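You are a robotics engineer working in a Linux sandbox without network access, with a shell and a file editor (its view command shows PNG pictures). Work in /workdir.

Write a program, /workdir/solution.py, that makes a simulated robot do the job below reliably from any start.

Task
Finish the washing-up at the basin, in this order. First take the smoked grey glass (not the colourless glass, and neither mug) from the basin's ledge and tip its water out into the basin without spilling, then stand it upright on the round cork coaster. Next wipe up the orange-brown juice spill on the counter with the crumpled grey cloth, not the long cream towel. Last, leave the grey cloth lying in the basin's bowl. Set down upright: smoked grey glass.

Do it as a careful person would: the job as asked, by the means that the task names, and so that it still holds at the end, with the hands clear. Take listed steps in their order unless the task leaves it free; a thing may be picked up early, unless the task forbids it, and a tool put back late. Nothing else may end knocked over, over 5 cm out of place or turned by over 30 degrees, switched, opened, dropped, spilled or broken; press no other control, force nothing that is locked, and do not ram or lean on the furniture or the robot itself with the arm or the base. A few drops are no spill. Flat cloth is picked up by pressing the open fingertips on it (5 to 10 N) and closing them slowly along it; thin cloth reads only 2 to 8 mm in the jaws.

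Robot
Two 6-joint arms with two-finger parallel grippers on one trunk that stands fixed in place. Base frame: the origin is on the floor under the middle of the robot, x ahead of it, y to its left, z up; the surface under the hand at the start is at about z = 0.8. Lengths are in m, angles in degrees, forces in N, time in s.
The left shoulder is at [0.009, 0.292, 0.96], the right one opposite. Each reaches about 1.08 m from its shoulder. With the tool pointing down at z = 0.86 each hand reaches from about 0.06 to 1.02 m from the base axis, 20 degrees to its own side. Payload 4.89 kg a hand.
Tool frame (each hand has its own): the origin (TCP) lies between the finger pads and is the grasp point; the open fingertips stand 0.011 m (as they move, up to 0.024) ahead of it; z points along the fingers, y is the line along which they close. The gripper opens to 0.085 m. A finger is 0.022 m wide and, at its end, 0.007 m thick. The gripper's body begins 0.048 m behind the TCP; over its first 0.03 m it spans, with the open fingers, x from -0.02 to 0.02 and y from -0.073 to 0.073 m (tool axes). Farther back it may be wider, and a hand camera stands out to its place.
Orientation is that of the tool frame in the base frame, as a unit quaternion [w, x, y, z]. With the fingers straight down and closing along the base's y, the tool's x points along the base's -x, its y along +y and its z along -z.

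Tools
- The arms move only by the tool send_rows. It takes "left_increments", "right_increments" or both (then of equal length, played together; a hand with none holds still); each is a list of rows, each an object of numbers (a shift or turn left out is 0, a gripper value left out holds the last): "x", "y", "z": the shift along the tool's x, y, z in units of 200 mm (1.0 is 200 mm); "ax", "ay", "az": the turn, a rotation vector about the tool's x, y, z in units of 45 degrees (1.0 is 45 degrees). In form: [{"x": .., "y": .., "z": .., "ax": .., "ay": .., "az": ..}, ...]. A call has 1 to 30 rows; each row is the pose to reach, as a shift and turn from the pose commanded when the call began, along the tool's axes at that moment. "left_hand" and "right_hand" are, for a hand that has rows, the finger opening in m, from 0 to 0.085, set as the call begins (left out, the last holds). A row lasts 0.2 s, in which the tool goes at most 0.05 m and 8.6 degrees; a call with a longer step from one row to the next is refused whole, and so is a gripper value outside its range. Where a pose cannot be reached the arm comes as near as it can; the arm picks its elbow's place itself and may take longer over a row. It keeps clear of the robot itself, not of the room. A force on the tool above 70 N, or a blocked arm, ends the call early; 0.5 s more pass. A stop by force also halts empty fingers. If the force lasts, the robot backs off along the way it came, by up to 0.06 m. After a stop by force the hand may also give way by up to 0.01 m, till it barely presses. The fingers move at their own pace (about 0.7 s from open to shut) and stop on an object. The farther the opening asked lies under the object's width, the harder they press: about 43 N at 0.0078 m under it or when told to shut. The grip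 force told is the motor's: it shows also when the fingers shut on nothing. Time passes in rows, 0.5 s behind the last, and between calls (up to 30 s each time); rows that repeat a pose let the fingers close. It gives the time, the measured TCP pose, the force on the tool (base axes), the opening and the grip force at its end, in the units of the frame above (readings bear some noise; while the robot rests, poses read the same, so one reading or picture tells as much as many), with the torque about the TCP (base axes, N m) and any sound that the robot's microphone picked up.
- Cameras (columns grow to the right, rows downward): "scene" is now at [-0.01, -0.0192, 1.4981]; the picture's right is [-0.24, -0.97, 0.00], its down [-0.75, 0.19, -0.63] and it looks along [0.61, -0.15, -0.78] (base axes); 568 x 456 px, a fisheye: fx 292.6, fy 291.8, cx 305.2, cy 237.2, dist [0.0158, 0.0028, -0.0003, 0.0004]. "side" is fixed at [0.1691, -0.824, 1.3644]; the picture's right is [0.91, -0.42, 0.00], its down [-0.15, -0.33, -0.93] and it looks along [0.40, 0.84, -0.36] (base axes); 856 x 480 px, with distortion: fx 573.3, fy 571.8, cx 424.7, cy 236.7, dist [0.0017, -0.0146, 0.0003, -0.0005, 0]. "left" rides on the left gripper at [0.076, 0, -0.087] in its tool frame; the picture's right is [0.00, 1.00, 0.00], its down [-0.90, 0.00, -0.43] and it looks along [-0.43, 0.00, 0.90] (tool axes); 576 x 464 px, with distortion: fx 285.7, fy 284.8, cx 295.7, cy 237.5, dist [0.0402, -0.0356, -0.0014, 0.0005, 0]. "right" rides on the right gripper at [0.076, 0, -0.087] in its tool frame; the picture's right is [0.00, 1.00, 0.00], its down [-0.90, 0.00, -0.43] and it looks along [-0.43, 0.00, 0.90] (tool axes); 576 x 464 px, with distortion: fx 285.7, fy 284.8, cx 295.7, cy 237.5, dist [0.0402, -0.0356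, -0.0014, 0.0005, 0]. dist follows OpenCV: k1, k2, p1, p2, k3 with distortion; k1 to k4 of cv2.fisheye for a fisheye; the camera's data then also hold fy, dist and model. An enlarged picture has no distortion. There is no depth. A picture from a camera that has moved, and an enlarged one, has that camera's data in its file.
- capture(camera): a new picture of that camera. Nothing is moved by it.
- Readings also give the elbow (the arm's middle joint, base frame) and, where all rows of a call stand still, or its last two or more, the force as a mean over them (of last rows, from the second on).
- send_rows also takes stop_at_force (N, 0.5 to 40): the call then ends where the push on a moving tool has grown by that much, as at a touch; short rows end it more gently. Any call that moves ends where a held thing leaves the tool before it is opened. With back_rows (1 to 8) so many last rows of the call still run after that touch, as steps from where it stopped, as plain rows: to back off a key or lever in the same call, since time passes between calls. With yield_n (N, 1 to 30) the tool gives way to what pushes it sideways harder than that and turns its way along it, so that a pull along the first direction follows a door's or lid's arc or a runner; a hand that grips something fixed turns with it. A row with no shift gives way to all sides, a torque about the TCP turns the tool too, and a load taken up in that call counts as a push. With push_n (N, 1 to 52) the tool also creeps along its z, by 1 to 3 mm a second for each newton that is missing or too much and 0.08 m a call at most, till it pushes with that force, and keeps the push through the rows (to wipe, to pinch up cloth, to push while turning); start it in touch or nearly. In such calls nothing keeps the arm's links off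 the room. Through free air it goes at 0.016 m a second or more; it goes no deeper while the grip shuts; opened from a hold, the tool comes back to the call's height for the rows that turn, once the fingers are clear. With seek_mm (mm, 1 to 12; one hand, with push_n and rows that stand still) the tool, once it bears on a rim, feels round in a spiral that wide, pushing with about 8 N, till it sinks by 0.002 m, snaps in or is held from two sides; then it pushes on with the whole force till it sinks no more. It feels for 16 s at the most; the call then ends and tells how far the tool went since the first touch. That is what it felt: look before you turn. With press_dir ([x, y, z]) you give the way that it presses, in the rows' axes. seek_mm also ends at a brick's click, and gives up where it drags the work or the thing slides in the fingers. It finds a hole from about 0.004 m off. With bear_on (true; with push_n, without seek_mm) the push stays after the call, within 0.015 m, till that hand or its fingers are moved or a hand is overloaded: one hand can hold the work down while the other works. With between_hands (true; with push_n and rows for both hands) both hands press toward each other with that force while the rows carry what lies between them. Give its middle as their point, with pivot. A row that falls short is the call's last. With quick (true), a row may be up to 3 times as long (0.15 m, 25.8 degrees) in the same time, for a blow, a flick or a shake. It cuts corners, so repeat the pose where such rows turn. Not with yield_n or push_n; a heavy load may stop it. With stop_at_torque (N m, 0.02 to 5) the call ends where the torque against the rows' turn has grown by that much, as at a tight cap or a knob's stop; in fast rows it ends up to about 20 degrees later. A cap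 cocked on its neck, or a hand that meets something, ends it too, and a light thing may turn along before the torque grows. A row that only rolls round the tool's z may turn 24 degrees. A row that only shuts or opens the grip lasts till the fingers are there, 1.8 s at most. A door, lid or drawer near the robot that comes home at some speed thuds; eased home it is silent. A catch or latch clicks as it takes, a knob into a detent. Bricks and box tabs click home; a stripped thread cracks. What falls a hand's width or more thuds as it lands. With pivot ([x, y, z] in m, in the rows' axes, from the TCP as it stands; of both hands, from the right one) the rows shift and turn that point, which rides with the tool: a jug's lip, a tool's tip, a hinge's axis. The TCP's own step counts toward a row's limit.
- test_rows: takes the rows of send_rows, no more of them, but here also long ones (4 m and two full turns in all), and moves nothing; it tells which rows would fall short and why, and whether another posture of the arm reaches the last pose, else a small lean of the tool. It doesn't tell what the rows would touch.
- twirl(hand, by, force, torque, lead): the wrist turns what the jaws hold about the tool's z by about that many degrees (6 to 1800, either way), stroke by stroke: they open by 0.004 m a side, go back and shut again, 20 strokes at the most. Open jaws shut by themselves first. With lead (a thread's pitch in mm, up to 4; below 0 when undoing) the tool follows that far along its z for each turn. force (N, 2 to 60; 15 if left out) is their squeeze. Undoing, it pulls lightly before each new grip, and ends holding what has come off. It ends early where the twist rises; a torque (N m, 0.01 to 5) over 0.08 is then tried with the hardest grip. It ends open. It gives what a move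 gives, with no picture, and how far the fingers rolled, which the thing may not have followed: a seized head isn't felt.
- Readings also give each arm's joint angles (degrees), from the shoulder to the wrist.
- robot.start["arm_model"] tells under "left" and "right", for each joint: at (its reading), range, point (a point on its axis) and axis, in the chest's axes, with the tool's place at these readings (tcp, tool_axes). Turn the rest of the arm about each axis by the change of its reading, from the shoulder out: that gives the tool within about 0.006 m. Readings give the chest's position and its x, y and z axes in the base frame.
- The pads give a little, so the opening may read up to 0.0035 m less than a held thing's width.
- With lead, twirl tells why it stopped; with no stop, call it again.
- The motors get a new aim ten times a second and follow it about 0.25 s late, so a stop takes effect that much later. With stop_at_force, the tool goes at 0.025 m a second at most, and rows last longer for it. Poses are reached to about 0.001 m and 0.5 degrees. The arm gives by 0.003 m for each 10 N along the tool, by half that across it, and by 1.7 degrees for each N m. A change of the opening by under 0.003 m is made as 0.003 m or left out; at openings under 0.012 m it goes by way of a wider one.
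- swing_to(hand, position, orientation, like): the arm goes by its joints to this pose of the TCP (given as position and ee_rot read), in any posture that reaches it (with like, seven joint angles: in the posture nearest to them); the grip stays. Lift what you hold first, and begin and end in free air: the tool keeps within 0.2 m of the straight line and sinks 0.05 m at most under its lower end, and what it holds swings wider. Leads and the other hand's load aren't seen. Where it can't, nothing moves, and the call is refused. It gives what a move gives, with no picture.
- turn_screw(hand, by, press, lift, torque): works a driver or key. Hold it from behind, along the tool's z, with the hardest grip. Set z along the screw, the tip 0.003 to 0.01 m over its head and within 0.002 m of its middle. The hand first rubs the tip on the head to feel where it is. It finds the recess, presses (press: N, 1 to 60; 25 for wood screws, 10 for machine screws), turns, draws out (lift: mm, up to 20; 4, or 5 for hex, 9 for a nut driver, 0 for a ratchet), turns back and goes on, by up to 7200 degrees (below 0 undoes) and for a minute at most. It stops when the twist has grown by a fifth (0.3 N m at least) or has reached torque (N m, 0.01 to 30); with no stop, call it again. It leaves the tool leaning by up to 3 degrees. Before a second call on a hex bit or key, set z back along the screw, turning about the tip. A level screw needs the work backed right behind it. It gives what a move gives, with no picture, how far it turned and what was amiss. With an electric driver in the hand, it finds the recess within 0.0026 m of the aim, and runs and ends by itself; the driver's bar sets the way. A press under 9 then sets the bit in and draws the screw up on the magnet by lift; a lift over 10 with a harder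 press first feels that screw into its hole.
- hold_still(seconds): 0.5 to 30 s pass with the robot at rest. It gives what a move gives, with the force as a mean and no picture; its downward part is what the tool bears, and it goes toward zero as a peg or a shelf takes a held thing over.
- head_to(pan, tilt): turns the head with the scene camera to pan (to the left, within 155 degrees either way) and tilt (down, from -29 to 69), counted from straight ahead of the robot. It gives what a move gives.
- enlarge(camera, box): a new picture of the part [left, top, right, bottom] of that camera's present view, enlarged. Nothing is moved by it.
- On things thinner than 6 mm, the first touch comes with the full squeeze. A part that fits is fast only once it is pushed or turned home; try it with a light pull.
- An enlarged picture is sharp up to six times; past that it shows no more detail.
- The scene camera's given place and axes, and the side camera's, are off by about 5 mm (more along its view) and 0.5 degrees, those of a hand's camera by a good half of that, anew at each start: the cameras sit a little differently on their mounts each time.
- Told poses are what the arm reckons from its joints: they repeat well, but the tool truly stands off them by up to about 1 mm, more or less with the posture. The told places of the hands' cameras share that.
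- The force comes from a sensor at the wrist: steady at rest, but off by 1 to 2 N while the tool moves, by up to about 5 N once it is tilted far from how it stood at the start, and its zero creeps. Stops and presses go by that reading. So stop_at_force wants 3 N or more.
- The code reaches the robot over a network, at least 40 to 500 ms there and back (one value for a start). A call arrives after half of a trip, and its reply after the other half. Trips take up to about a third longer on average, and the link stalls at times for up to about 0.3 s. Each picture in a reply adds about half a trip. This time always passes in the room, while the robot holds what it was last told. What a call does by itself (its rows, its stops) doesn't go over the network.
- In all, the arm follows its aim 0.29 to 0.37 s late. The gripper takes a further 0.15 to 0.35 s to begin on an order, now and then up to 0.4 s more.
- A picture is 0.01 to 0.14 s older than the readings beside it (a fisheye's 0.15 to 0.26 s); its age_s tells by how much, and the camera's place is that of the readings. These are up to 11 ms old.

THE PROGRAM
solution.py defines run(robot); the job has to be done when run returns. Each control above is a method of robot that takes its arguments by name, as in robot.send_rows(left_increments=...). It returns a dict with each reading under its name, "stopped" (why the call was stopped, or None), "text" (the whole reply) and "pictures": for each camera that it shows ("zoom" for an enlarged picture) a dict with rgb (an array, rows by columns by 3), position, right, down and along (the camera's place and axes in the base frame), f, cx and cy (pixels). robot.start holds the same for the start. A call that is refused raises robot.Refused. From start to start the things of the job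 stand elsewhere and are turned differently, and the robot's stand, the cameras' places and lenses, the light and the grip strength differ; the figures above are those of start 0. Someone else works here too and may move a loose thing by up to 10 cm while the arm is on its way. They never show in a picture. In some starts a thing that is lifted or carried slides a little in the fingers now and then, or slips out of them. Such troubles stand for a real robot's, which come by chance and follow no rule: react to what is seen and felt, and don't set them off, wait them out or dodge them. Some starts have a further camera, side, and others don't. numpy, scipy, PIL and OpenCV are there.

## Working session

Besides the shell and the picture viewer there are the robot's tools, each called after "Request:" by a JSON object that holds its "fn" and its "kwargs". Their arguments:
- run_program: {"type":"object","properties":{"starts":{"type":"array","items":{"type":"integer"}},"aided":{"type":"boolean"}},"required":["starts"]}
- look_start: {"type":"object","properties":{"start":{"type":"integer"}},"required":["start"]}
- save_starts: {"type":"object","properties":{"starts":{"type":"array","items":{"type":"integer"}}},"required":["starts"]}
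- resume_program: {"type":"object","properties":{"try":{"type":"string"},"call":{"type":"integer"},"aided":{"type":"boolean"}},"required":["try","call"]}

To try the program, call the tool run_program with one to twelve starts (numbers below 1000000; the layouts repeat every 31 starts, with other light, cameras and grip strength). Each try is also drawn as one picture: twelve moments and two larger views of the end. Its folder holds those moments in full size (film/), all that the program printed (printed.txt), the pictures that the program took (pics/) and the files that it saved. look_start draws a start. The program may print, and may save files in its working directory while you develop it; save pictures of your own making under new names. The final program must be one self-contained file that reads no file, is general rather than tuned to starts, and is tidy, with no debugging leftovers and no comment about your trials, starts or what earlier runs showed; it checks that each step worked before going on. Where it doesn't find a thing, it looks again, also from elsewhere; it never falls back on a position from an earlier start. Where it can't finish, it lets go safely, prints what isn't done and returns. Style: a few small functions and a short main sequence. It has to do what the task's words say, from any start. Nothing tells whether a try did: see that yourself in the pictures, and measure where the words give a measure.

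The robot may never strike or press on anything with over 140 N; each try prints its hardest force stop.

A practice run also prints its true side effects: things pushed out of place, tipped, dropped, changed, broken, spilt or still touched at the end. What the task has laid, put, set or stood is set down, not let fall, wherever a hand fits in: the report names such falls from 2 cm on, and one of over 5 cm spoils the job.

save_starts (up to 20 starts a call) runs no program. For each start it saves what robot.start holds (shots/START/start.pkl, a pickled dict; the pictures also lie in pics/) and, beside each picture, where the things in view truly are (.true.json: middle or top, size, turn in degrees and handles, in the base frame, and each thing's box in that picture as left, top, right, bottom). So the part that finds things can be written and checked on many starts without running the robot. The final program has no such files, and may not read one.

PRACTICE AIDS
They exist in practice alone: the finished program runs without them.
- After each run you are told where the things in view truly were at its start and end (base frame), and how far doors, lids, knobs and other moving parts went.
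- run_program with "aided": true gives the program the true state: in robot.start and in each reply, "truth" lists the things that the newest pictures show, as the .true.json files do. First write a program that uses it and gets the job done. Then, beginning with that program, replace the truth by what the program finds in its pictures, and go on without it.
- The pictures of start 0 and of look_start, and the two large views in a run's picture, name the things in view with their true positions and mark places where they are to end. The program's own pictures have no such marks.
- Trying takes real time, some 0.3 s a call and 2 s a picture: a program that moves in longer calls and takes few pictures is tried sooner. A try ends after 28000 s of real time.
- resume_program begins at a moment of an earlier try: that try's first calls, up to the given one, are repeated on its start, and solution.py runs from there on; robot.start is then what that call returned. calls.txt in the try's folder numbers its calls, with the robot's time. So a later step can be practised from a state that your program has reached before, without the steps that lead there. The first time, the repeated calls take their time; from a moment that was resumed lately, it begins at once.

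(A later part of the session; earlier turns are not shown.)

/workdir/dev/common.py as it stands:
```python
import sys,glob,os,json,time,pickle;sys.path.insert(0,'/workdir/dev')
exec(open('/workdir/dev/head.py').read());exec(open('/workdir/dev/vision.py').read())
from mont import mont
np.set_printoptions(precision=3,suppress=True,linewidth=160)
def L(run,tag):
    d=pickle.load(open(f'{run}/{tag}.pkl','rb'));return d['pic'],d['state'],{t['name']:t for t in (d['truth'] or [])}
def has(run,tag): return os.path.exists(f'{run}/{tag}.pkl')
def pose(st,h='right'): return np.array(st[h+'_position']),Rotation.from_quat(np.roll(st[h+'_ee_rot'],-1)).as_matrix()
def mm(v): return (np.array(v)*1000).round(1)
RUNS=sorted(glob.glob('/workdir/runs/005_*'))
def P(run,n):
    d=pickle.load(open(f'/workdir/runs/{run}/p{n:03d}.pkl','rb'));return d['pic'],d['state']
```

```bash
cd /workdir && python3 dev/summ.py 009 && python3 dev/margins.py 009
```

```text
start3216 dW [0.66] touch [0.8551, 0.824, 0.8408, 0.8707] gap ['0.0736', '0.0137', '0.0137'] 29.1 juice ['0'] none 0 short 0 [] 
start13044 dW [0.91] touch [0.8555, 0.8224, 0.8383, 0.8679] gap ['0.0752', '0.0124', '0.0116'] 23.3 juice ['0'] none 0 short 0 [] 
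start22872 dW [0.41] touch [0.8525, 0.8227, 0.8386, 0.8666] gap ['0.0733', '0.0137', '0.0132'] 21.1 juice ['0'] none 0 short 0 [] 
start32702 dW [0.86] touch [0.8555, 0.8234, 0.8385, 0.8685] gap ['0.0736', '0.0126', '0.0118'] 34.3 juice ['0'] none 0 short 0 [] 
start42530 dW [0.59] touch [0.8563, 0.8228, 0.8411, 0.8711] gap ['0.074', '0.0127', '0.0127'] 30.2 juice ['0'] none 0 short 0 [] 
start52358 dW [0.68] touch [0.8518, 0.824, 0.839, 0.8666] gap ['0.0739', '0.0132', '0.0128'] 30.7 juice ['0'] none 0 short 0 [] 
start62171 dW [0.7] touch [0.8525, 0.824, 0.8416, 0.8682] gap ['0.0728', '0.0141', '0.0137'] 33.6 juice ['0'] none 0 short 0 [] 
start72000 dW [1.15] touch [0.8566, 0.8215, 0.8395, 0.8698] gap ['0.0756', '0.0125', '0.0119'] 34.4 juice ['0'] none 0 short 0 [] 
start81836 dW [0.8] touch [0.8569, 0.8218, 0.8399, 0.8686] gap ['0.0756', '0.0137', '0.0133'] 30.1 juice ['0'] none 0 short 0 [] 
start91637 dW [0.71] touch [0.8562, 0.8223, 0.8421, 0.8717] gap ['0.0756', '0.0125', '0.012'] 43.7 juice ['0'] none 0 short 0 [] 
start101467 dW [-0.19  0.44] touch [0.8462, 0.8232, 0.8418, 0.8716] gap ['0.072', '0.014', '0.014'] 30.4 juice ['0'] none 0 short 0 [] 
start111295 dW [1.7] touch [0.8561, 0.8224, 0.8402, 0.8683] gap ['0.0755', '0.0128', '0.0125'] 29.5 juice ['0'] none 0 short 0 [] 
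basin, scene true/false, far true/false, near true/false, placed true/false, red8, bare
[[0.828 0.748 0.554 0.7   0.491 0.693 0.506 0.677 0.434 0.009 1.   ]
 [0.84  0.754 0.559 0.708 0.494 0.717 0.514 0.684 0.445 0.009 1.   ]
 [0.896 0.815 0.601 0.738 0.516 0.765 0.544 0.714 0.478 0.013 1.   ]
 [0.955 0.843 0.639 0.797 0.544 0.785 0.58  0.78  0.524 0.016 1.   ]
 [0.958 0.854 0.647 0.805 0.552 0.794 0.624 0.807 0.582 0.019 1.   ]]
```

View /workdir/pics/a.png

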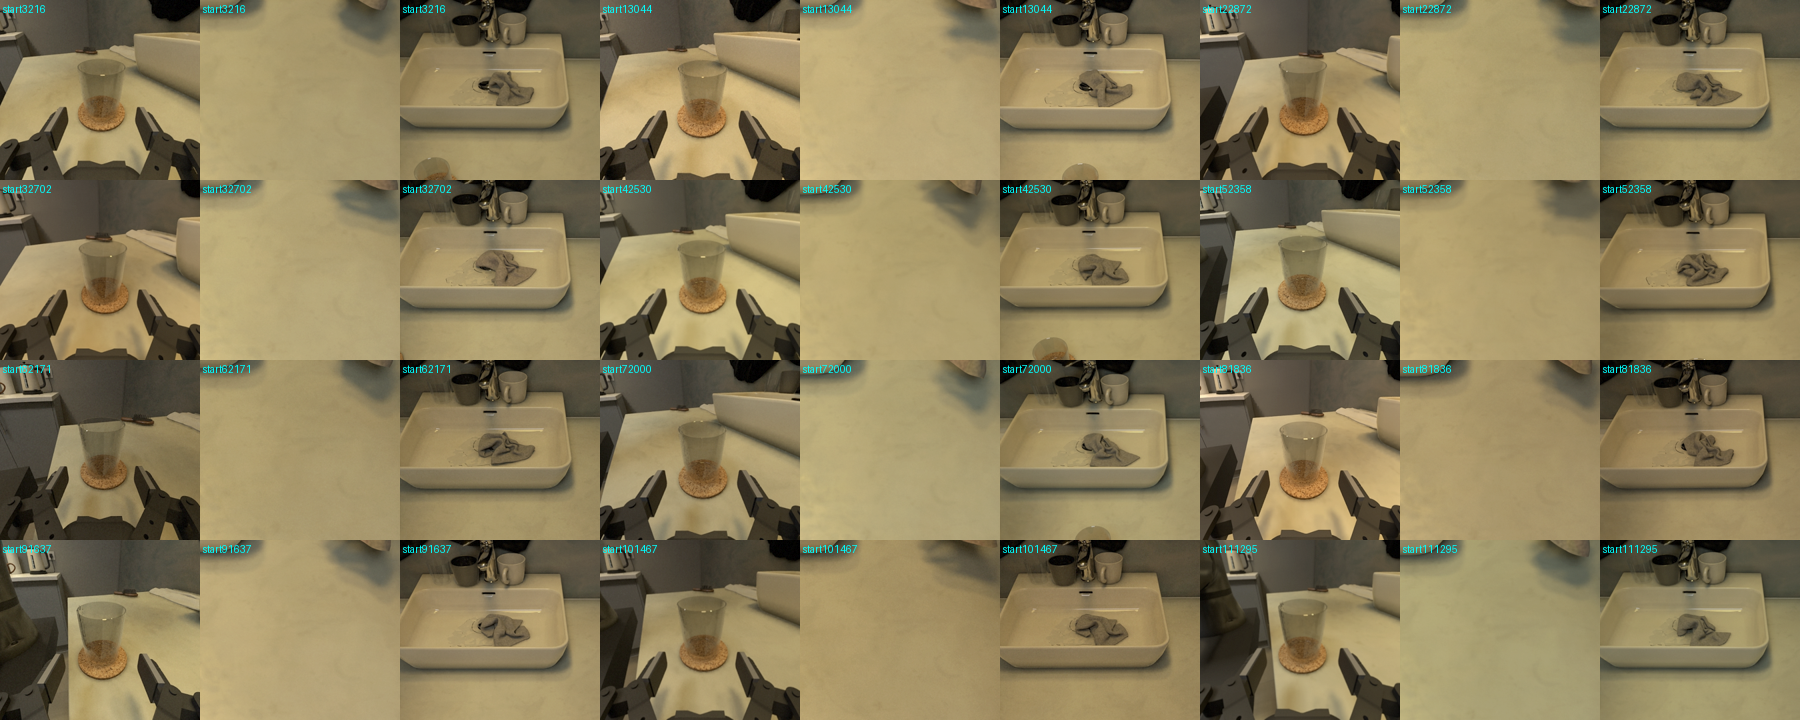

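```bash
cd /workdir && sed -n 20,50p runs/009_start101467/log.txt | cut -c1-150; ls runs/009_start101467/film | head -20
```

```text
16 capture {'camera': 'right'}
    > find_glass [ 0.9978 -0.1132  0.922 ]
17 t 32.3 send_rows 2 [0.9247, -0.1376, 0.9792] F [-1.3, -0.5, -3.7] gap 0.0853 0.1   
18 t 36.6 send_rows 5 5 [0.9945, -0.1137, 0.971] F [-1.0, 0.4, -3.6] gap 0.0853 0.0   
19 t 39.1 send_rows 1 0.0 [0.9944, -0.1138, 0.9713] F [-1.0, 0.21, -3.64] gap 0.0744 31.2   
20 t 41.3 send_rows 5 [0.986, -0.1177, 0.9883] F [-2.1, -0.1, -6.7] gap 0.0744 30.3   
21 t 44.5 send_rows 10 [0.872, -0.1547, 1.0043] F [-1.1, 0.1, -6.0] gap 0.0744 30.5   
22 t 48.9 send_rows 16 [0.792, 0.0449, 0.9899] F [-1.7, -0.1, -5.7] gap 0.0744 30.2   
23 t 50.9 hold_still 1.0 [0.7921, 0.0448, 0.9901] F [-1.71, 0.03, -5.64] gap 0.0744 31.2   
24 t 57.9 send_rows 29 [0.7917, 0.0446, 0.9898] F [-1.0, -0.1, -5.7] gap 0.0744 30.0   
25 t 61.8 send_rows 14 [0.7921, 0.0435, 0.9898] F [-1.1, 0.1, -5.6] gap 0.0744 30.6   
26 t 64.4 hold_still 1.5 [0.7921, 0.0435, 0.9898] F [-1.25, 0.21, -5.4] gap 0.0744 30.3   
27 t 69.5 send_rows 19 [0.7919, 0.0439, 0.9909] F [-2.1, -0.2, -5.7] gap 0.0744 29.8   
28 t 71.6 hold_still 1.0 [0.7919, 0.0438, 0.9905] F [-2.16, -0.14, -5.83] gap 0.0744 29.9   
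29 t 78.6 send_rows 29 [0.7919, 0.044, 0.9905] F [-1.8, 0.1, -5.7] gap 0.0744 30.1   
30 t 82.7 send_rows 14 [0.792, 0.044, 0.9891] F [-1.9, -0.1, -4.9] gap 0.0728 26.3   
31 t 85.2 hold_still 1.5 [0.792, 0.044, 0.9892] F [-1.99, -0.01, -4.86] gap 0.0728 25.3   
32 t 90.2 send_rows 19 [0.7919, 0.0443, 0.9902] F [-1.5, 0.8, -5.3] gap 0.0728 25.9   
33 t 92.2 hold_still 1.0 [0.792, 0.0443, 0.9903] F [-1.69, 0.86, -5.39] gap 0.0728 26.1   
34 t 93.8 send_rows 2 [0.7923, 0.0442, 1.0102] F [-1.9, 0.1, -5.5] gap 0.0728 26.1   
35 capture {'camera': 'left'}
    > find_coaster [0.33  0.181]
36 t 99.4 send_rows 13 [0.4712, 0.1357, 1.0098] F [-0.6, 1.4, -4.5] gap 0.072 30.5   
37 capture {'camera': 'left'}
    > find_coaster [0.33  0.181]
38 t 102.9 send_rows 6 [0.3289, 0.1776, 1.0092] F [-1.1, 1.6, -4.4] gap 0.072 30.6   
39 t 105.5 send_rows 7 [0.3293, 0.1781, 0.9017] F [-0.7, 2.1, -4.0] gap 0.072 30.4   
40 t 109.7 send_rows 20 4 [0.3297, 0.1783, 0.8462] F [-1.1, 2.9, -3.6] gap 0.072 30.4 stopped in row 16 (right hand): the force on the tool changed by
41 t 112.7 send_rows 3 0.085 [0.3297, 0.1783, 0.8461] F [-1.52, 1.9, -2.51] gap 0.0853 0.2   
42 t 115.3 send_rows 7 [0.2966, 0.1058, 0.8532] F [-1.0, 1.9, -3.0] gap 0.0853 0.2   
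43 capture {'camera': 'right'}
00_0s.png
01_9s.png
02_28s.png
03_51s.png
04_69s.png
05_92s.png
06_105s.png
07_129s.png
08_158s.png
09_185s.png
10_215s.png
11_244s.png
```

View /workdir/runs/009_start101467/film.png

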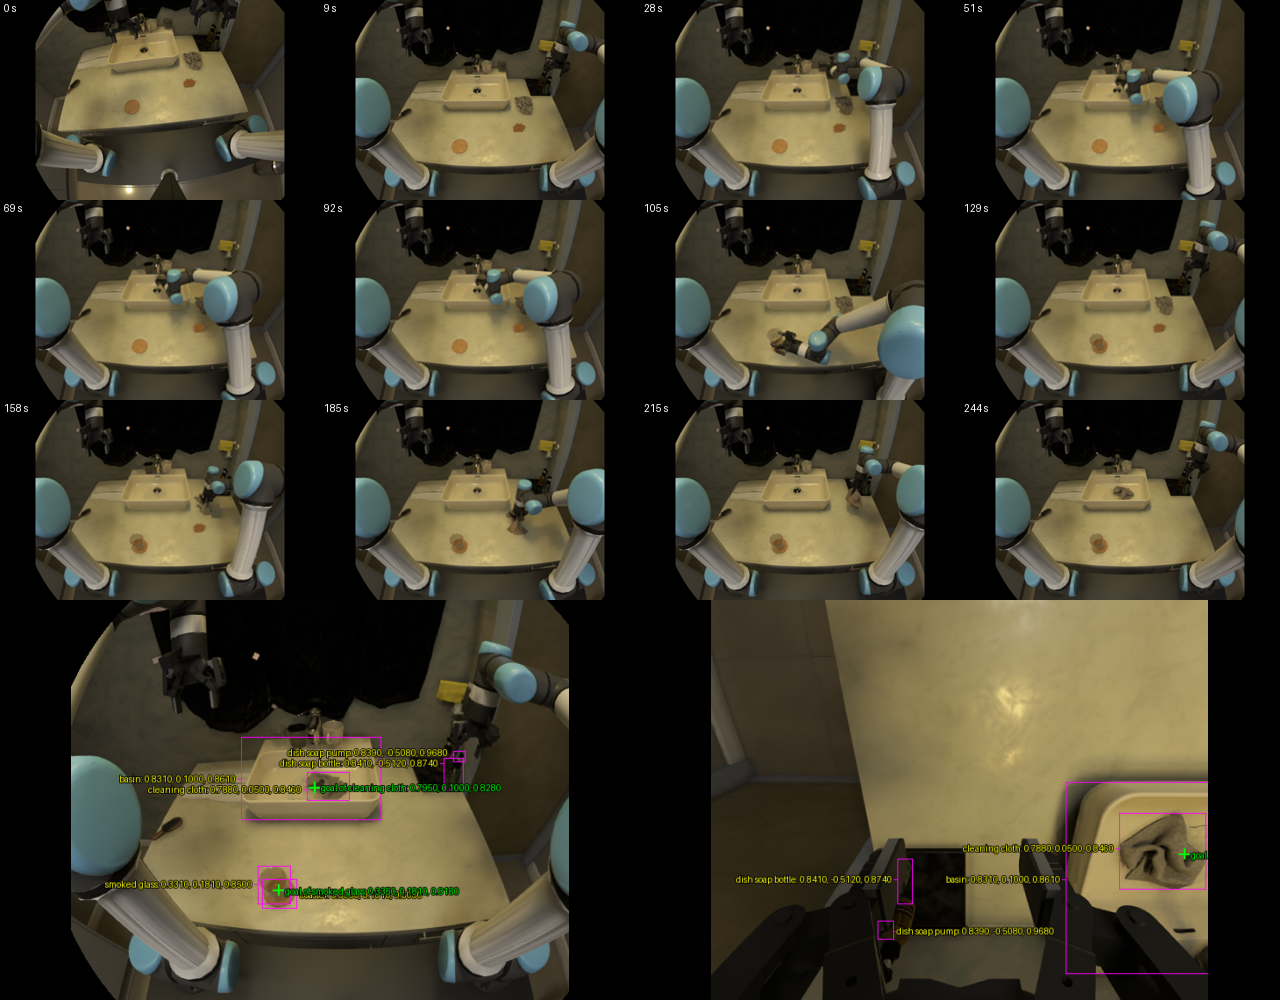

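Request:
{"fn": "run_program", "kwargs": {"starts": [700,1247,2026,3333,4589,5902,7171,8008,9460,12345,23456,34567]}}

```text
start 700: the program ran to its end; ended at 185 s after 90 calls; force stops 0; side effects: none; picture: runs/010_start700/film.png
truly, at the start (base frame, m): smoked glass middle [1.004, 0.025, 0.966], turned -90.0 degrees; basin middle [0.831, 0.2, 0.861], turned -90.0 degrees; coaster middle [0.385, 0.125, 0.803], turned 3.0 degrees; cleaning cloth middle [0.685, -0.182, 0.815], its own corners [[0.628, -0.174, 0.822], [0.712, -0.196, 0.834], [0.746, -0.113, 0.804], [0.665, -0.107, 0.813]], 41% lying open; basin bowl top [0.795, 0.2, 0.828], turned -90.0 degrees
truly, at the end (base frame, m): smoked glass middle [0.384, 0.131, 0.85], turned -42.0 degrees; basin middle [0.831, 0.2, 0.861], turned -90.0 degrees; coaster middle [0.385, 0.125, 0.803], turned 3.0 degrees; cleaning cloth middle [0.79, 0.154, 0.847], its own corners [[0.792, 0.074, 0.831], [0.874, 0.131, 0.846], [0.792, 0.202, 0.833], [0.758, 0.2, 0.833]], 39% lying open; basin bowl top [0.795, 0.2, 0.828], turned -90.0 degrees; dish soap pump middle [0.839, -0.408, 0.968], slid to -0.0 (shut 0.0, open 0.014); dish soap bottle middle [0.841, -0.412, 0.874], turned -152.0 degrees
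truly, parts that move: dish soap pump slides from 0 (shut) to 14 (open) mm: -0 at the start, -0 to -0 on the way, -0 at the end; hand wash pump slides from 0 (shut) to 14 (open) mm: -0 at the start, -0 to -0 on the way, -0 at the end; tap lever turns from 0 (shut) to 24 (open) degrees: -0 at the start, -0 to -0 on the way, -0 at the end; tap heat collar turns from -45 (shut) to 45 (open) degrees: -33 at the start, -33 to -33 on the way, -33 at the end; pop-up plug slides from 0 (shut) to 11 (open) mm: -0 at the start, -0 to -0 on the way, -0 at the end; top right vanity drawer slides from 0 (shut) to 465 (open) mm: 0 at the start, 0 to 0 on the way, 0 at the end; second right vanity drawer slides from 0 (shut) to 465 (open) mm: 0 at the start, 0 to 0 on the way, 0 at the end; third right vanity drawer slides from 0 (shut) to 465 (open) mm: 0 at the start, 0 to 0 on the way, 0 at the end

start 1247: the program ran to its end; ended at 183 s after 90 calls; force stops 0; side effects: none; picture: runs/010_start1247/film.png
truly, at the start (base frame, m): smoked glass middle [1.004, -0.075, 0.966], turned -90.0 degrees; basin middle [0.831, 0.1, 0.861], turned -90.0 degrees; coaster middle [0.413, 0.366, 0.803], turned -120.0 degrees; cleaning cloth middle [0.685, -0.282, 0.815], its own corners [[0.628, -0.274, 0.822], [0.712, -0.296, 0.834], [0.746, -0.213, 0.804], [0.665, -0.207, 0.813]], 41% lying open; basin bowl top [0.795, 0.1, 0.828], turned -90.0 degrees
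truly, at the end (base frame, m): smoked glass middle [0.414, 0.364, 0.85], turned -40.0 degrees; basin middle [0.831, 0.1, 0.861], turned -90.0 degrees; coaster middle [0.413, 0.366, 0.803], turned -120.0 degrees; cleaning cloth middle [0.789, 0.06, 0.843], its own corners [[0.792, -0.02, 0.833], [0.813, 0.061, 0.873], [0.796, 0.124, 0.84], [0.75, 0.108, 0.833]], 44% lying open; basin bowl top [0.795, 0.1, 0.828], turned -90.0 degrees; dish soap pump middle [0.839, -0.508, 0.968], slid to -0.0 (shut 0.0, open 0.014)
truly, parts that move: dish soap pump slides from 0 (shut) to 14 (open) mm: -0 at the start, -0 to -0 on the way, -0 at the end; tap lever turns from 0 (shut) to 24 (open) degrees: -0 at the start, -0 to -0 on the way, -0 at the end; tap heat collar turns from -45 (shut) to 45 (open) degrees: -33 at the start, -33 to -33 on the way, -33 at the end; pop-up plug slides from 0 (shut) to 11 (open) mm: -0 at the start, -0 to -0 on the way, -0 at the end; hand wash pump slides from 0 (shut) to 14 (open) mm: -0 at the start, -0 to -0 on the way, -0 at the end; top left vanity drawer slides from 0 (shut) to 465 (open) mm: 0 at the start, 0 to 0 on the way, 0 at the end; second left vanity drawer slides from 0 (shut) to 465 (open) mm: 0 at the start, 0 to 0 on the way, 0 at the end; top right vanity drawer slides from 0 (shut) to 465 (open) mm: 0 at the start, 0 to 0 on the way, 0 at the end

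start 2026: the program ran to its end; ended at 196 s after 90 calls; force stops 0; side effects: none; picture: runs/010_start2026/film.png
truly, at the start (base frame, m): smoked glass middle [0.978, -0.062, 0.966], turned -18.0 degrees; basin middle [0.831, 0.15, 0.861], turned -90.0 degrees; coaster middle [0.353, 0.111, 0.803], turned -178.0 degrees; cleaning cloth middle [0.685, -0.232, 0.815], its own corners [[0.628, -0.224, 0.822], [0.712, -0.246, 0.834], [0.746, -0.163, 0.804], [0.665, -0.157, 0.813]], 41% lying open; basin bowl top [0.795, 0.15, 0.828], turned -90.0 degrees
truly, at the end (base frame, m): smoked glass middle [0.351, 0.11, 0.85], turned 21.0 degrees; basin middle [0.831, 0.15, 0.861], turned -90.0 degrees; coaster middle [0.353, 0.111, 0.803], turned -178.0 degrees; cleaning cloth middle [0.788, 0.093, 0.847], its own corners [[0.784, 0.031, 0.831], [0.848, 0.032, 0.833], [0.753, 0.144, 0.831], [0.773, 0.122, 0.83]], 33% lying open; basin bowl top [0.795, 0.15, 0.828], turned -90.0 degrees; dish soap pump middle [0.839, -0.458, 0.968], slid to -0.0 (shut 0.0, open 0.014); dish soap bottle middle [0.841, -0.462, 0.874], turned -152.0 degrees
truly, parts that move: dish soap pump slides from 0 (shut) to 14 (open) mm: -0 at the start, -0 to -0 on the way, -0 at the end; tap lever turns from 0 (shut) to 24 (open) degrees: -0 at the start, -0 to -0 on the way, -0 at the end; tap heat collar turns from -45 (shut) to 45 (open) degrees: -33 at the start, -33 to -33 on the way, -33 at the end; hand wash pump slides from 0 (shut) to 14 (open) mm: -0 at the start, -0 to -0 on the way, -0 at the end; pop-up plug slides from 0 (shut) to 11 (open) mm: -0 at the start, -0 to -0 on the way, -0 at the end; top right vanity drawer slides from 0 (shut)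 to 465 (open) mm: 0 at the start, 0 to 0 on the way, 0 at the end; second right vanity drawer slides from 0 (shut) to 465 (open) mm: 0 at the start, 0 to 0 on the way, 0 at the end; third right vanity drawer slides from 0 (shut) to 465 (open) mm: 0 at the start, 0 to 0 on the way, 0 at the end

start 3333: the program ran to its end; ended at 185 s after 90 calls; force stops 0; side effects: none; picture: runs/010_start3333/film.png
truly, at the start (base frame, m): smoked glass middle [1.004, -0.025, 0.966], turned -90.0 degrees; basin middle [0.831, 0.15, 0.861], turned -90.0 degrees; coaster middle [0.326, 0.491, 0.803], turned 31.0 degrees; cleaning cloth middle [0.685, -0.232, 0.815], its own corners [[0.628, -0.224, 0.822], [0.712, -0.246, 0.834], [0.746, -0.163, 0.804], [0.665, -0.157, 0.813]], 41% lying open; basin bowl top [0.795, 0.15, 0.828], turned -90.0 degrees
truly, at the end (base frame, m): smoked glass middle [0.321, 0.493, 0.85], turned -34.0 degrees; basin middle [0.831, 0.15, 0.861], turned -90.0 degrees; coaster middle [0.326, 0.491, 0.803], turned 31.0 degrees; cleaning cloth middle [0.782, 0.102, 0.847], its own corners [[0.787, -0.004, 0.831], [0.823, 0.09, 0.878], [0.79, 0.144, 0.831], [0.729, 0.131, 0.834]], 39% lying open; basin bowl top [0.795, 0.15, 0.828], turned -90.0 degrees; dish soap pump middle [0.839, -0.458, 0.968], slid to -0.0 (shut 0.0, open 0.014); dish soap bottle middle [0.841, -0.462, 0.874], turned -152.0 degrees
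truly, parts that move: dish soap pump slides from 0 (shut) to 14 (open) mm: -0 at the start, -0 to -0 on the way, -0 at the end; tap lever turns from 0 (shut) to 24 (open) degrees: -0 at the start, -0 to -0 on the way, -0 at the end; tap heat collar turns from -45 (shut) to 45 (open) degrees: -33 at the start, -33 to -33 on the way, -33 at the end; pop-up plug slides from 0 (shut) to 11 (open) mm: -0 at the start, -0 to -0 on the way, -0 at the end; hand wash pump slides from 0 (shut) to 14 (open) mm: -0 at the start, -0 to -0 on the way, -0 at the end; top left vanity drawer slides from 0 (shut) to 465 (open) mm: 0 at the start, 0 to 0 on the way, 0 at the end; second left vanity drawer slides from 0 (shut) to 465 (open) mm: 0 at the start, 0 to 0 on the way, 0 at the end; top right vanity drawer slides from 0 (shut) to 465 (open) mm: 0 at the start, 0 to 0 on the way, 0 at the end

start 4589: the program ran to its end; ended at 185 s after 90 calls; force stops 0; side effects: none; picture: runs/010_start4589/film.png
truly, at the start (base frame, m): smoked glass middle [1.004, -0.025, 0.966], turned -90.0 degrees; basin middle [0.831, 0.15, 0.861], turned -90.0 degrees; coaster middle [0.279, 0.306, 0.803], turned -27.0 degrees; cleaning cloth middle [0.685, -0.232, 0.815], its own corners [[0.628, -0.224, 0.822], [0.712, -0.246, 0.834], [0.746, -0.163, 0.804], [0.665, -0.157, 0.813]], 41% lying open; basin bowl top [0.795, 0.15, 0.828], turned -90.0 degrees
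truly, at the end (base frame, m): smoked glass middle [0.279, 0.306, 0.85], turned -39.0 degrees; basin middle [0.831, 0.15, 0.861], turned -90.0 degrees; coaster middle [0.279, 0.306, 0.803], turned -27.0 degrees; cleaning cloth middle [0.803, 0.101, 0.846], its own corners [[0.745, 0.017, 0.862], [0.831, 0.092, 0.879], [0.867, 0.211, 0.831], [0.746, 0.126, 0.834]], 40% lying open; basin bowl top [0.795, 0.15, 0.828], turned -90.0 degrees; dish soap pump middle [0.839, -0.458, 0.968], slid to -0.0 (shut 0.0, open 0.014); dish soap bottle middle [0.841, -0.462, 0.874], turned -152.0 degrees
truly, parts that move: dish soap pump slides from 0 (shut) to 14 (open) mm: -0 at the start, -0 to -0 on the way, -0 at the end; tap lever turns from 0 (shut) to 24 (open) degrees: -0 at the start, -0 to -0 on the way, -0 at the end; tap heat collar turns from -45 (shut) to 45 (open) degrees: -33 at the start, -33 to -33 on the way, -33 at the end; pop-up plug slides from 0 (shut) to 11 (open) mm: -0 at the start, -0 to -0 on the way, -0 at the end; hand wash pump slides from 0 (shut) to 14 (open) mm: -0 at the start, -0 to -0 on the way, -0 at the end; top left vanity drawer slides from 0 (shut) to 465 (open) mm: 0 at the start, 0 to 0 on the way, 0 at the end; top right vanity drawer slides from 0 (shut) to 465 (open) mm: 0 at the start, 0 to 0 on the way, 0 at the end; second right vanity drawer slides from 0 (shut) to 465 (open) mm: 0 at the start, 0 to 0 on the way, 0 at the end

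start 5902: the program ran to its end; ended at 205 s after 90 calls; force stops 0; side effects: none; picture: runs/010_start5902/film.png
truly, at the start (base frame, m): smoked glass middle [0.985, -0.097, 0.966], turned -92.0 degrees; basin middle [0.831, 0.1, 0.861], turned -90.0 degrees; coaster middle [0.441, 0.369, 0.803], turned 147.0 degrees; cleaning cloth middle [0.685, -0.282, 0.815], its own corners [[0.628, -0.274, 0.822], [0.712, -0.296, 0.834], [0.746, -0.213, 0.804], [0.665, -0.207, 0.813]], 41% lying open; basin bowl top [0.795, 0.1, 0.828], turned -90.0 degrees
truly, at the end (base frame, m): smoked glass middle [0.444, 0.368, 0.85], turned -47.0 degrees; basin middle [0.831, 0.1, 0.861], turned -90.0 degrees; coaster middle [0.441, 0.369, 0.803], turned 147.0 degrees; cleaning cloth middle [0.793, 0.039, 0.848], its own corners [[0.806, -0.014, 0.831], [0.868, -0.018, 0.832], [0.802, 0.09, 0.833], [0.729, 0.064, 0.833]], 33% lying open; basin bowl top [0.795, 0.1, 0.828], turned -90.0 degrees; dish soap pump middle [0.839, -0.508, 0.968], slid to -0.0 (shut 0.0, open 0.014); dish soap bottle middle [0.841, -0.512, 0.874], turned -152.0 degrees
truly, parts that move: dish soap pump slides from 0 (shut) to 14 (open) mm: -0 at the start, -0 to -0 on the way, -0 at the end; tap lever turns from 0 (shut) to 24 (open) degrees: -0 at the start, -0 to -0 on the way, -0 at the end; tap heat collar turns from -45 (shut) to 45 (open) degrees: -33 at the start, -33 to -33 on the way, -33 at the end; hand wash pump slides from 0 (shut) to 14 (open) mm: -0 at the start, -0 to -0 on the way, -0 at the end; pop-up plug slides from 0 (shut) to 11 (open) mm: -0 at the start, -0 to -0 on the way, -0 at the end; top left vanity drawer slides from 0 (shut) to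 465 (open) mm: 0 at the start, 0 to 0 on the way, 0 at the end; second left vanity drawer slides from 0 (shut) to 465 (open) mm: 0 at the start, 0 to 0 on the way, 0 at the end; top right vanity drawer slides from 0 (shut) to 465 (open) mm: 0 at the start, 0 to 0 on the way, 0 at the end

start 7171: the program ran to its end; ended at 180 s after 90 calls; force stops 0; side effects: none; picture: runs/010_start7171/film.png
truly, at the start (base frame, m): smoked glass middle [1.004, -0.025, 0.966], turned -90.0 degrees; basin middle [0.831, 0.15, 0.861], turned -90.0 degrees; coaster middle [0.424, 0.151, 0.803], turned 96.0 degrees; cleaning cloth middle [0.685, -0.232, 0.815], its own corners [[0.628, -0.224, 0.822], [0.712, -0.246, 0.834], [0.746, -0.163, 0.804], [0.665, -0.157, 0.813]], 41% lying open; basin bowl top [0.795, 0.15, 0.828], turned -90.0 degrees
truly, at the end (base frame, m): smoked glass middle [0.421, 0.151, 0.85], turned -54.0 degrees; basin middle [0.831, 0.15, 0.861], turned -90.0 degrees; coaster middle [0.424, 0.151, 0.803], turned 96.0 degrees; cleaning cloth middle [0.821, 0.079, 0.847], its own corners [[0.825, 0.003, 0.831], [0.853, 0.072, 0.881], [0.876, 0.147, 0.831], [0.746, 0.088, 0.832]], 32% lying open; basin bowl top [0.795, 0.15, 0.828], turned -90.0 degrees; dish soap pump middle [0.839, -0.458, 0.968], slid to -0.0 (shut 0.0, open 0.014); dish soap bottle middle [0.841, -0.462, 0.874], turned -152.0 degrees
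truly, parts that move: dish soap pump slides from 0 (shut) to 14 (open) mm: -0 at the start, -0 to -0 on the way, -0 at the end; tap lever turns from 0 (shut) to 24 (open) degrees: -0 at the start, -0 to -0 on the way, -0 at the end; tap heat collar turns from -45 (shut) to 45 (open) degrees: -33 at the start, -33 to -33 on the way, -33 at the end; pop-up plug slides from 0 (shut) to 11 (open) mm: -0 at the start, -0 to -0 on the way, -0 at the end; hand wash pump slides from 0 (shut) to 14 (open) mm: -0 at the start, -0 to -0 on the way, -0 at the end; top right vanity drawer slides from 0 (shut) to 465 (open) mm: 0 at the start, 0 to 0 on the way, 0 at the end; second right vanity drawer slides from 0 (shut) to 465 (open) mm: 0 at the start, 0 to 0 on the way, 0 at the end; third right vanity drawer slides from 0 (shut) to 465 (open) mm: 0 at the start, 0 to 0 on the way, 0 at the end

start 8008: the program ran to its end; ended at 182 s after 90 calls; force stops 0; side effects: none; picture: runs/010_start8008/film.png
truly, at the start (base frame, m): smoked glass middle [1.004, -0.025, 0.966], turned -90.0 degrees; basin middle [0.831, 0.15, 0.861], turned -90.0 degrees; coaster middle [0.424, 0.151, 0.803], turned 96.0 degrees; cleaning cloth middle [0.685, -0.232, 0.815], its own corners [[0.628, -0.224, 0.822], [0.712, -0.246, 0.834], [0.746, -0.163, 0.804], [0.665, -0.157, 0.813]], 41% lying open; basin bowl top [0.795, 0.15, 0.828], turned -90.0 degrees
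truly, at the end (base frame, m): smoked glass middle [0.42, 0.15, 0.85], turned -54.0 degrees; basin middle [0.831, 0.15, 0.861], turned -90.0 degrees; coaster middle [0.424, 0.151, 0.803], turned 96.0 degrees; cleaning cloth middle [0.809, 0.091, 0.847], its own corners [[0.809, 0.03, 0.831], [0.851, 0.011, 0.832], [0.882, 0.181, 0.831], [0.746, 0.1, 0.831]], 38% lying open; basin bowl top [0.795, 0.15, 0.828], turned -90.0 degrees; dish soap pump middle [0.839, -0.458, 0.968], slid to -0.0 (shut 0.0, open 0.014); dish soap bottle middle [0.841, -0.462, 0.874], turned -152.0 degrees
truly, parts that move: dish soap pump slides from 0 (shut) to 14 (open) mm: -0 at the start, -0 to -0 on the way, -0 at the end; tap lever turns from 0 (shut) to 24 (open) degrees: -0 at the start, -0 to -0 on the way, -0 at the end; tap heat collar turns from -45 (shut) to 45 (open) degrees: -33 at the start, -33 to -33 on the way, -33 at the end; pop-up plug slides from 0 (shut) to 11 (open) mm: -0 at the start, -0 to -0 on the way, -0 at the end; hand wash pump slides from 0 (shut) to 14 (open) mm: -0 at the start, -0 to -0 on the way, -0 at the end; top right vanity drawer slides from 0 (shut) to 465 (open) mm: 0 at the start, 0 to 0 on the way, 0 at the end; second right vanity drawer slides from 0 (shut) to 465 (open) mm: 0 at the start, 0 to 0 on the way, 0 at the end; third right vanity drawer slides from 0 (shut) to 465 (open) mm: 0 at the start, 0 to 0 on the way, 0 at the end

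start 9460: the program ran to its end; ended at 216 s after 95 calls; force stops 0; side effects: none; picture: runs/010_start9460/film.png
truly, at the start (base frame, m): smoked glass middle [0.999, -0.055, 0.966], turned -39.0 degrees; basin middle [0.831, 0.15, 0.861], turned -90.0 degrees; coaster middle [0.272, 0.21, 0.803], turned 163.0 degrees; cleaning cloth middle [0.685, -0.232, 0.815], its own corners [[0.628, -0.224, 0.822], [0.712, -0.246, 0.834], [0.746, -0.163, 0.804], [0.665, -0.157, 0.813]], 41% lying open; basin bowl top [0.795, 0.15, 0.828], turned -90.0 degrees
truly, at the end (base frame, m): smoked glass middle [0.267, 0.212, 0.85], turned 20.0 degrees; basin middle [0.831, 0.15, 0.861], turned -90.0 degrees; coaster middle [0.272, 0.21, 0.803], turned 164.0 degrees; cleaning cloth middle [0.792, 0.113, 0.847], its own corners [[0.809, 0.012, 0.831], [0.876, 0.048, 0.833], [0.759, 0.158, 0.846], [0.741, 0.124, 0.831]], 36% lying open; basin bowl top [0.795, 0.15, 0.828], turned -90.0 degrees; dish soap pump middle [0.839, -0.458, 0.968], slid to -0.0 (shut 0.0, open 0.014); dish soap bottle middle [0.841, -0.462, 0.874], turned -152.0 degrees
truly, parts that move: dish soap pump slides from 0 (shut) to 14 (open) mm: -0 at the start, -0 to -0 on the way, -0 at the end; tap lever turns from 0 (shut) to 24 (open) degrees: -0 at the start, -0 to -0 on the way, -0 at the end; tap heat collar turns from -45 (shut) to 45 (open) degrees: -33 at the start, -33 to -33 on the way, -33 at the end; hand wash pump slides from 0 (shut) to 14 (open) mm: -0 at the start, -0 to -0 on the way, -0 at the end; pop-up plug slides from 0 (shut) to 11 (open) mm: -0 at the start, -0 to -0 on the way, -0 at the end; top right vanity drawer slides from 0 (shut) to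 465 (open) mm: 0 at the start, 0 to 0 on the way, 0 at the end; second right vanity drawer slides from 0 (shut) to 465 (open) mm: 0 at the start, 0 to 0 on the way, 0 at the end; third right vanity drawer slides from 0 (shut) to 465 (open) mm: 0 at the start, 0 to 0 on the way, 0 at the end

start 12345: the program ran to its end; ended at 188 s after 90 calls; force stops 0; side effects: none; picture: runs/010_start12345/film.png
truly, at the start (base frame, m): smoked glass middle [1.004, -0.075, 0.966], turned -90.0 degrees; basin middle [0.831, 0.1, 0.861], turned -90.0 degrees; coaster middle [0.413, 0.366, 0.803], turned -119.0 degrees; cleaning cloth middle [0.685, -0.282, 0.815], its own corners [[0.628, -0.274, 0.822], [0.712, -0.296, 0.834], [0.746, -0.213, 0.804], [0.665, -0.207, 0.813]], 41% lying open; basin bowl top [0.795, 0.1, 0.828], turned -90.0 degrees
truly, at the end (base frame, m): smoked glass middle [0.414, 0.365, 0.85], turned -45.0 degrees; basin middle [0.831, 0.1, 0.861], turned -90.0 degrees; coaster middle [0.413, 0.366, 0.803], turned -120.0 degrees; cleaning cloth middle [0.786, 0.045, 0.846], its own corners [[0.76, -0.058, 0.831], [0.816, 0.04, 0.88], [0.842, 0.109, 0.846], [0.717, 0.054, 0.833]], 31% lying open; basin bowl top [0.795, 0.1, 0.828], turned -90.0 degrees; dish soap pump middle [0.839, -0.508, 0.968], slid to -0.0 (shut 0.0, open 0.014); dish soap bottle middle [0.841, -0.512, 0.874], turned -152.0 degrees
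truly, parts that move: dish soap pump slides from 0 (shut) to 14 (open) mm: -0 at the start, -0 to -0 on the way, -0 at the end; tap lever turns from 0 (shut) to 24 (open) degrees: -0 at the start, -0 to -0 on the way, -0 at the end; tap heat collar turns from -45 (shut) to 45 (open) degrees: -33 at the start, -33 to -33 on the way, -33 at the end; pop-up plug slides from 0 (shut) to 11 (open) mm: -0 at the start, -0 to -0 on the way, -0 at the end; hand wash pump slides from 0 (shut) to 14 (open) mm: -0 at the start, -0 to -0 on the way, -0 at the end; top left vanity drawer slides from 0 (shut) to 465 (open) mm: 0 at the start, 0 to 0 on the way, 0 at the end; second left vanity drawer slides from 0 (shut) to 465 (open) mm: 0 at the start, 0 to 0 on the way, 0 at the end; top right vanity drawer slides from 0 (shut) to 465 (open) mm: 0 at the start, 0 to 0 on the way, 0 at the end

start 23456: the program ran to its end; ended at 206 s after 90 calls; force stops 0; side effects: none; picture: runs/010_start23456/film.png
truly, at the start (base frame, m): smoked glass middle [1.004, -0.075, 0.966], turned -90.0 degrees; basin middle [0.831, 0.1, 0.861], turned -90.0 degrees; coaster middle [0.399, 0.247, 0.803], turned -15.0 degrees; cleaning cloth middle [0.685, -0.282, 0.815], its own corners [[0.628, -0.274, 0.822], [0.712, -0.296, 0.834], [0.746, -0.213, 0.804], [0.665, -0.207, 0.813]], 41% lying open; basin bowl top [0.795, 0.1, 0.828], turned -90.0 degrees
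truly, at the end (base frame, m): smoked glass middle [0.392, 0.246, 0.85], turned -40.0 degrees; basin middle [0.831, 0.1, 0.861], turned -90.0 degrees; coaster middle [0.399, 0.247, 0.803], turned -15.0 degrees; cleaning cloth middle [0.79, 0.062, 0.85], its own corners [[0.785, -0.045, 0.831], [0.856, -0.002, 0.833], [0.796, 0.091, 0.831], [0.742, 0.075, 0.83]], 31% lying open; basin bowl top [0.795, 0.1, 0.828], turned -90.0 degrees; dish soap pump middle [0.839, -0.508, 0.968], slid to -0.0 (shut 0.0, open 0.014)
truly, parts that move: dish soap pump slides from 0 (shut) to 14 (open) mm: -0 at the start, -0 to -0 on the way, -0 at the end; tap lever turns from 0 (shut) to 24 (open) degrees: -0 at the start, -0 to -0 on the way, -0 at the end; tap heat collar turns from -45 (shut) to 45 (open) degrees: -33 at the start, -33 to -33 on the way, -33 at the end; pop-up plug slides from 0 (shut) to 11 (open) mm: -0 at the start, -0 to -0 on the way, -0 at the end; hand wash pump slides from 0 (shut) to 14 (open) mm: -0 at the start, -0 to -0 on the way, -0 at the end; top left vanity drawer slides from 0 (shut) to 465 (open) mm: 0 at the start, 0 to 0 on the way, 0 at the end; second left vanity drawer slides from 0 (shut) to 465 (open) mm: 0 at the start, 0 to 0 on the way, 0 at the end; top right vanity drawer slides from 0 (shut) to 465 (open) mm: 0 at the start, 0 to 0 on the way, 0 at the end

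start 34567: the program ran to its end; ended at 173 s after 90 calls; force stops 0; side effects: none; picture: runs/010_start34567/film.png
truly, at the start (base frame, m): smoked glass middle [1.004, -0.025, 0.966], turned -90.0 degrees; basin middle [0.831, 0.15, 0.861], turned -90.0 degrees; coaster middle [0.336, 0.166, 0.803], turned -154.0 degrees; cleaning cloth middle [0.685, -0.232, 0.815], its own corners [[0.628, -0.224, 0.822], [0.712, -0.246, 0.834], [0.746, -0.163, 0.804], [0.665, -0.157, 0.813]], 41% lying open; basin bowl top [0.795, 0.15, 0.828], turned -90.0 degrees
truly, at the end (base frame, m): smoked glass middle [0.336, 0.171, 0.85], turned -48.0 degrees; basin middle [0.831, 0.15, 0.861], turned -90.0 degrees; coaster middle [0.336, 0.166, 0.803], turned -154.0 degrees; cleaning cloth middle [0.791, 0.086, 0.847], its own corners [[0.78, 0.0, 0.831], [0.806, 0.09, 0.874], [0.835, 0.155, 0.846], [0.728, 0.093, 0.831]], 33% lying open; basin bowl top [0.795, 0.15, 0.828], turned -90.0 degrees; dish soap pump middle [0.839, -0.458, 0.968], slid to -0.0 (shut 0.0, open 0.014); dish soap bottle middle [0.841, -0.462, 0.874], turned -152.0 degrees
truly, parts that move: dish soap pump slides from 0 (shut) to 14 (open) mm: -0 at the start, -0 to -0 on the way, -0 at the end; tap lever turns from 0 (shut) to 24 (open) degrees: -0 at the start, -0 to -0 on the way, -0 at the end; tap heat collar turns from -45 (shut) to 45 (open) degrees: -33 at the start, -33 to -33 on the way, -33 at the end; pop-up plug slides from 0 (shut) to 11 (open) mm: -0 at the start, -0 to -0 on the way, -0 at the end; hand wash pump slides from 0 (shut) to 14 (open) mm: -0 at the start, -0 to -0 on the way, -0 at the end; top right vanity drawer slides from 0 (shut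) to 465 (open) mm: 0 at the start, 0 to 0 on the way, 0 at the end; second right vanity drawer slides from 0 (shut) to 465 (open) mm: 0 at the start, 0 to 0 on the way, 0 at the end; third right vanity drawer slides from 0 (shut) to 465 (open) mm: 0 at the start, 0 to 0 on the way, 0 at the end
```

```bash
cd /workdir && python3 dev/summ.py 010 && python3 dev/margins.py 010; sed -n 22,42p runs/010_start9460/log.txt | cut -c1-120
```

```text
start700 dW [0.67] touch [0.8507, 0.8229, 0.8399, 0.8692] gap ['0.0728', '0.0104', '0.01'] 38.3 juice ['0'] none 0 short 0 [] 
start1247 dW [0.9] touch [0.855, 0.8236, 0.8377, 0.8652] gap ['0.0744', '0.012', '0.0115'] 35.9 juice ['0'] none 0 short 0 [] 
start2026 dW [0.86] touch [0.8557, 0.8228, 0.8416, 0.8738] gap ['0.0752', '0.0141', '0.0141'] 24.6 juice ['0'] none 0 short 0 [] 
start3333 dW [0.65] touch [0.8551, 0.8226, 0.837, 0.8681] gap ['0.0749', '0.0125', '0.012'] 21.9 juice ['0'] none 0 short 0 [] 
start4589 dW [0.83] touch [0.8561, 0.823, 0.8396, 0.8688] gap ['0.0753', '0.0137', '0.0137'] 25.4 juice ['0'] none 0 short 0 [] 
start5902 dW [1.48] touch [0.8558, 0.8235, 0.8403, 0.8723] gap ['0.0752', '0.0132', '0.0128'] 25.4 juice ['0'] none 0 short 0 [] 
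start7171 dW [0.75] touch [0.8564, 0.8233, 0.8387, 0.8687] gap ['0.0755', '0.0112', '0.0109'] 28.2 juice ['0'] none 0 short 0 [] 
start8008 dW [0.48] touch [0.8559, 0.8223, 0.84, 0.8739] gap ['0.0752', '0.0145', '0.0141'] 20.0 juice ['0'] none 0 short 0 [] 
start9460 dW [0.17 0.64] touch [0.8568, 0.822, 0.8377, 0.8665] gap ['0.0748', '0.014', '0.0136'] 19.9 juice ['0'] none 0 short 0 [] 
start12345 dW [0.99] touch [0.8565, 0.8233, 0.8376, 0.8691] gap ['0.0753', '0.0111', '0.0108'] 44.8 juice ['0'] none 0 short 0 [] 
start23456 dW [0.63] touch [0.8559, 0.8217, 0.8392, 0.8727] gap ['0.0734', '0.0133', '0.0133'] 29.1 juice ['0'] none 0 short 0 [] 
start34567 dW [0.79] touch [0.8565, 0.8225, 0.8388, 0.8683] gap ['0.0756', '0.0131', '0.0131'] 20.6 juice ['0'] none 0 short 0 [] 
basin, scene true/false, far true/false, near true/false, placed true/false, red8, bare
[[0.716 0.767 0.57  0.702 0.489 0.67  0.513 0.641 0.407 0.008 1.   ]
 [0.876 0.77  0.578 0.708 0.493 0.74  0.526 0.648 0.44  0.009 1.   ]
 [0.927 0.792 0.595 0.719 0.513 0.756 0.555 0.714 0.478 0.014 1.   ]
 [0.961 0.851 0.608 0.756 0.549 0.783 0.571 0.745 0.579 0.016 1.   ]
 [0.974 0.854 0.63  0.764 0.555 0.793 0.575 0.758 0.599 0.017 1.   ]]
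17 t 26.1 send_rows 2 [0.9207, -0.0858, 0.9789] F [2.7, 3.1, -1.8] gap 0.0853 0.0   
18 t 30.2 send_rows 5 5 [0.991, -0.0585, 0.9727] F [2.1, 2.7, -2.9] gap 0.0853 0.1   
19 t 32.4 send_rows 1 0.0 [0.991, -0.0585, 0.9727] F [2.31, 2.75, -2.29] gap 0.076 22.4   
20 t 34.3 send_rows 5 [0.9815, -0.062, 0.9881] F [2.9, 3.0, -5.6] gap 0.076 22.7   
21 t 37.2 send_rows 10 [0.8698, -0.1052, 1.0029] F [2.9, 3.5, -4.9] gap 0.076 23.1   
22 t 41.4 send_rows 16 [0.7922, 0.1047, 0.9903] F [2.9, 2.8, -4.9] gap 0.076 23.1   
23 t 43.1 hold_still 1.0 [0.7922, 0.1045, 0.9904] F [2.73, 2.71, -4.77] gap 0.076 22.6   
24 t 49.8 send_rows 29 [0.792, 0.1043, 0.9899] F [2.3, 2.7, -4.5] gap 0.076 22.5   
25 t 53.7 send_rows 14 [0.7925, 0.1042, 0.9898] F [2.8, 3.0, -3.7] gap 0.076 22.6   
26 t 56.0 hold_still 1.5 [0.7925, 0.1042, 0.9898] F [2.73, 2.79, -3.97] gap 0.076 22.7   
27 t 60.7 send_rows 19 [0.7915, 0.1037, 0.9899] F [2.8, 3.0, -4.7] gap 0.0756 21.8   
28 t 62.5 hold_still 1.0 [0.7916, 0.1036, 0.9899] F [2.94, 3.0, -4.6] gap 0.0756 21.1   
29 t 69.2 send_rows 29 [0.7923, 0.1038, 0.9902] F [2.9, 2.5, -4.0] gap 0.0748 20.3   
30 t 72.7 send_rows 13 [0.792, 0.1038, 0.9897] F [2.7, 2.8, -3.8] gap 0.0748 20.2   
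31 t 75.0 hold_still 1.5 [0.792, 0.1039, 0.9903] F [2.41, 2.96, -3.88] gap 0.0748 20.3   
32 t 79.7 send_rows 19 [0.7916, 0.1044, 0.9894] F [2.7, 2.6, -4.0] gap 0.0748 20.1   
33 t 81.4 hold_still 1.0 [0.7916, 0.1041, 0.99] F [2.89, 3.07, -3.96] gap 0.0748 20.4   
34 t 83.0 send_rows 3 [0.7916, 0.1042, 1.0101] F [2.8, 2.6, -4.7] gap 0.0748 19.7   
35 capture {'camera': 'left'}
    > find_coaster [0.267 0.208]
36 t 87.5 send_rows 14 [0.4122, 0.1754, 1.01] F [1.6, 1.4, -2.6] gap 0.0748 19.4   
```

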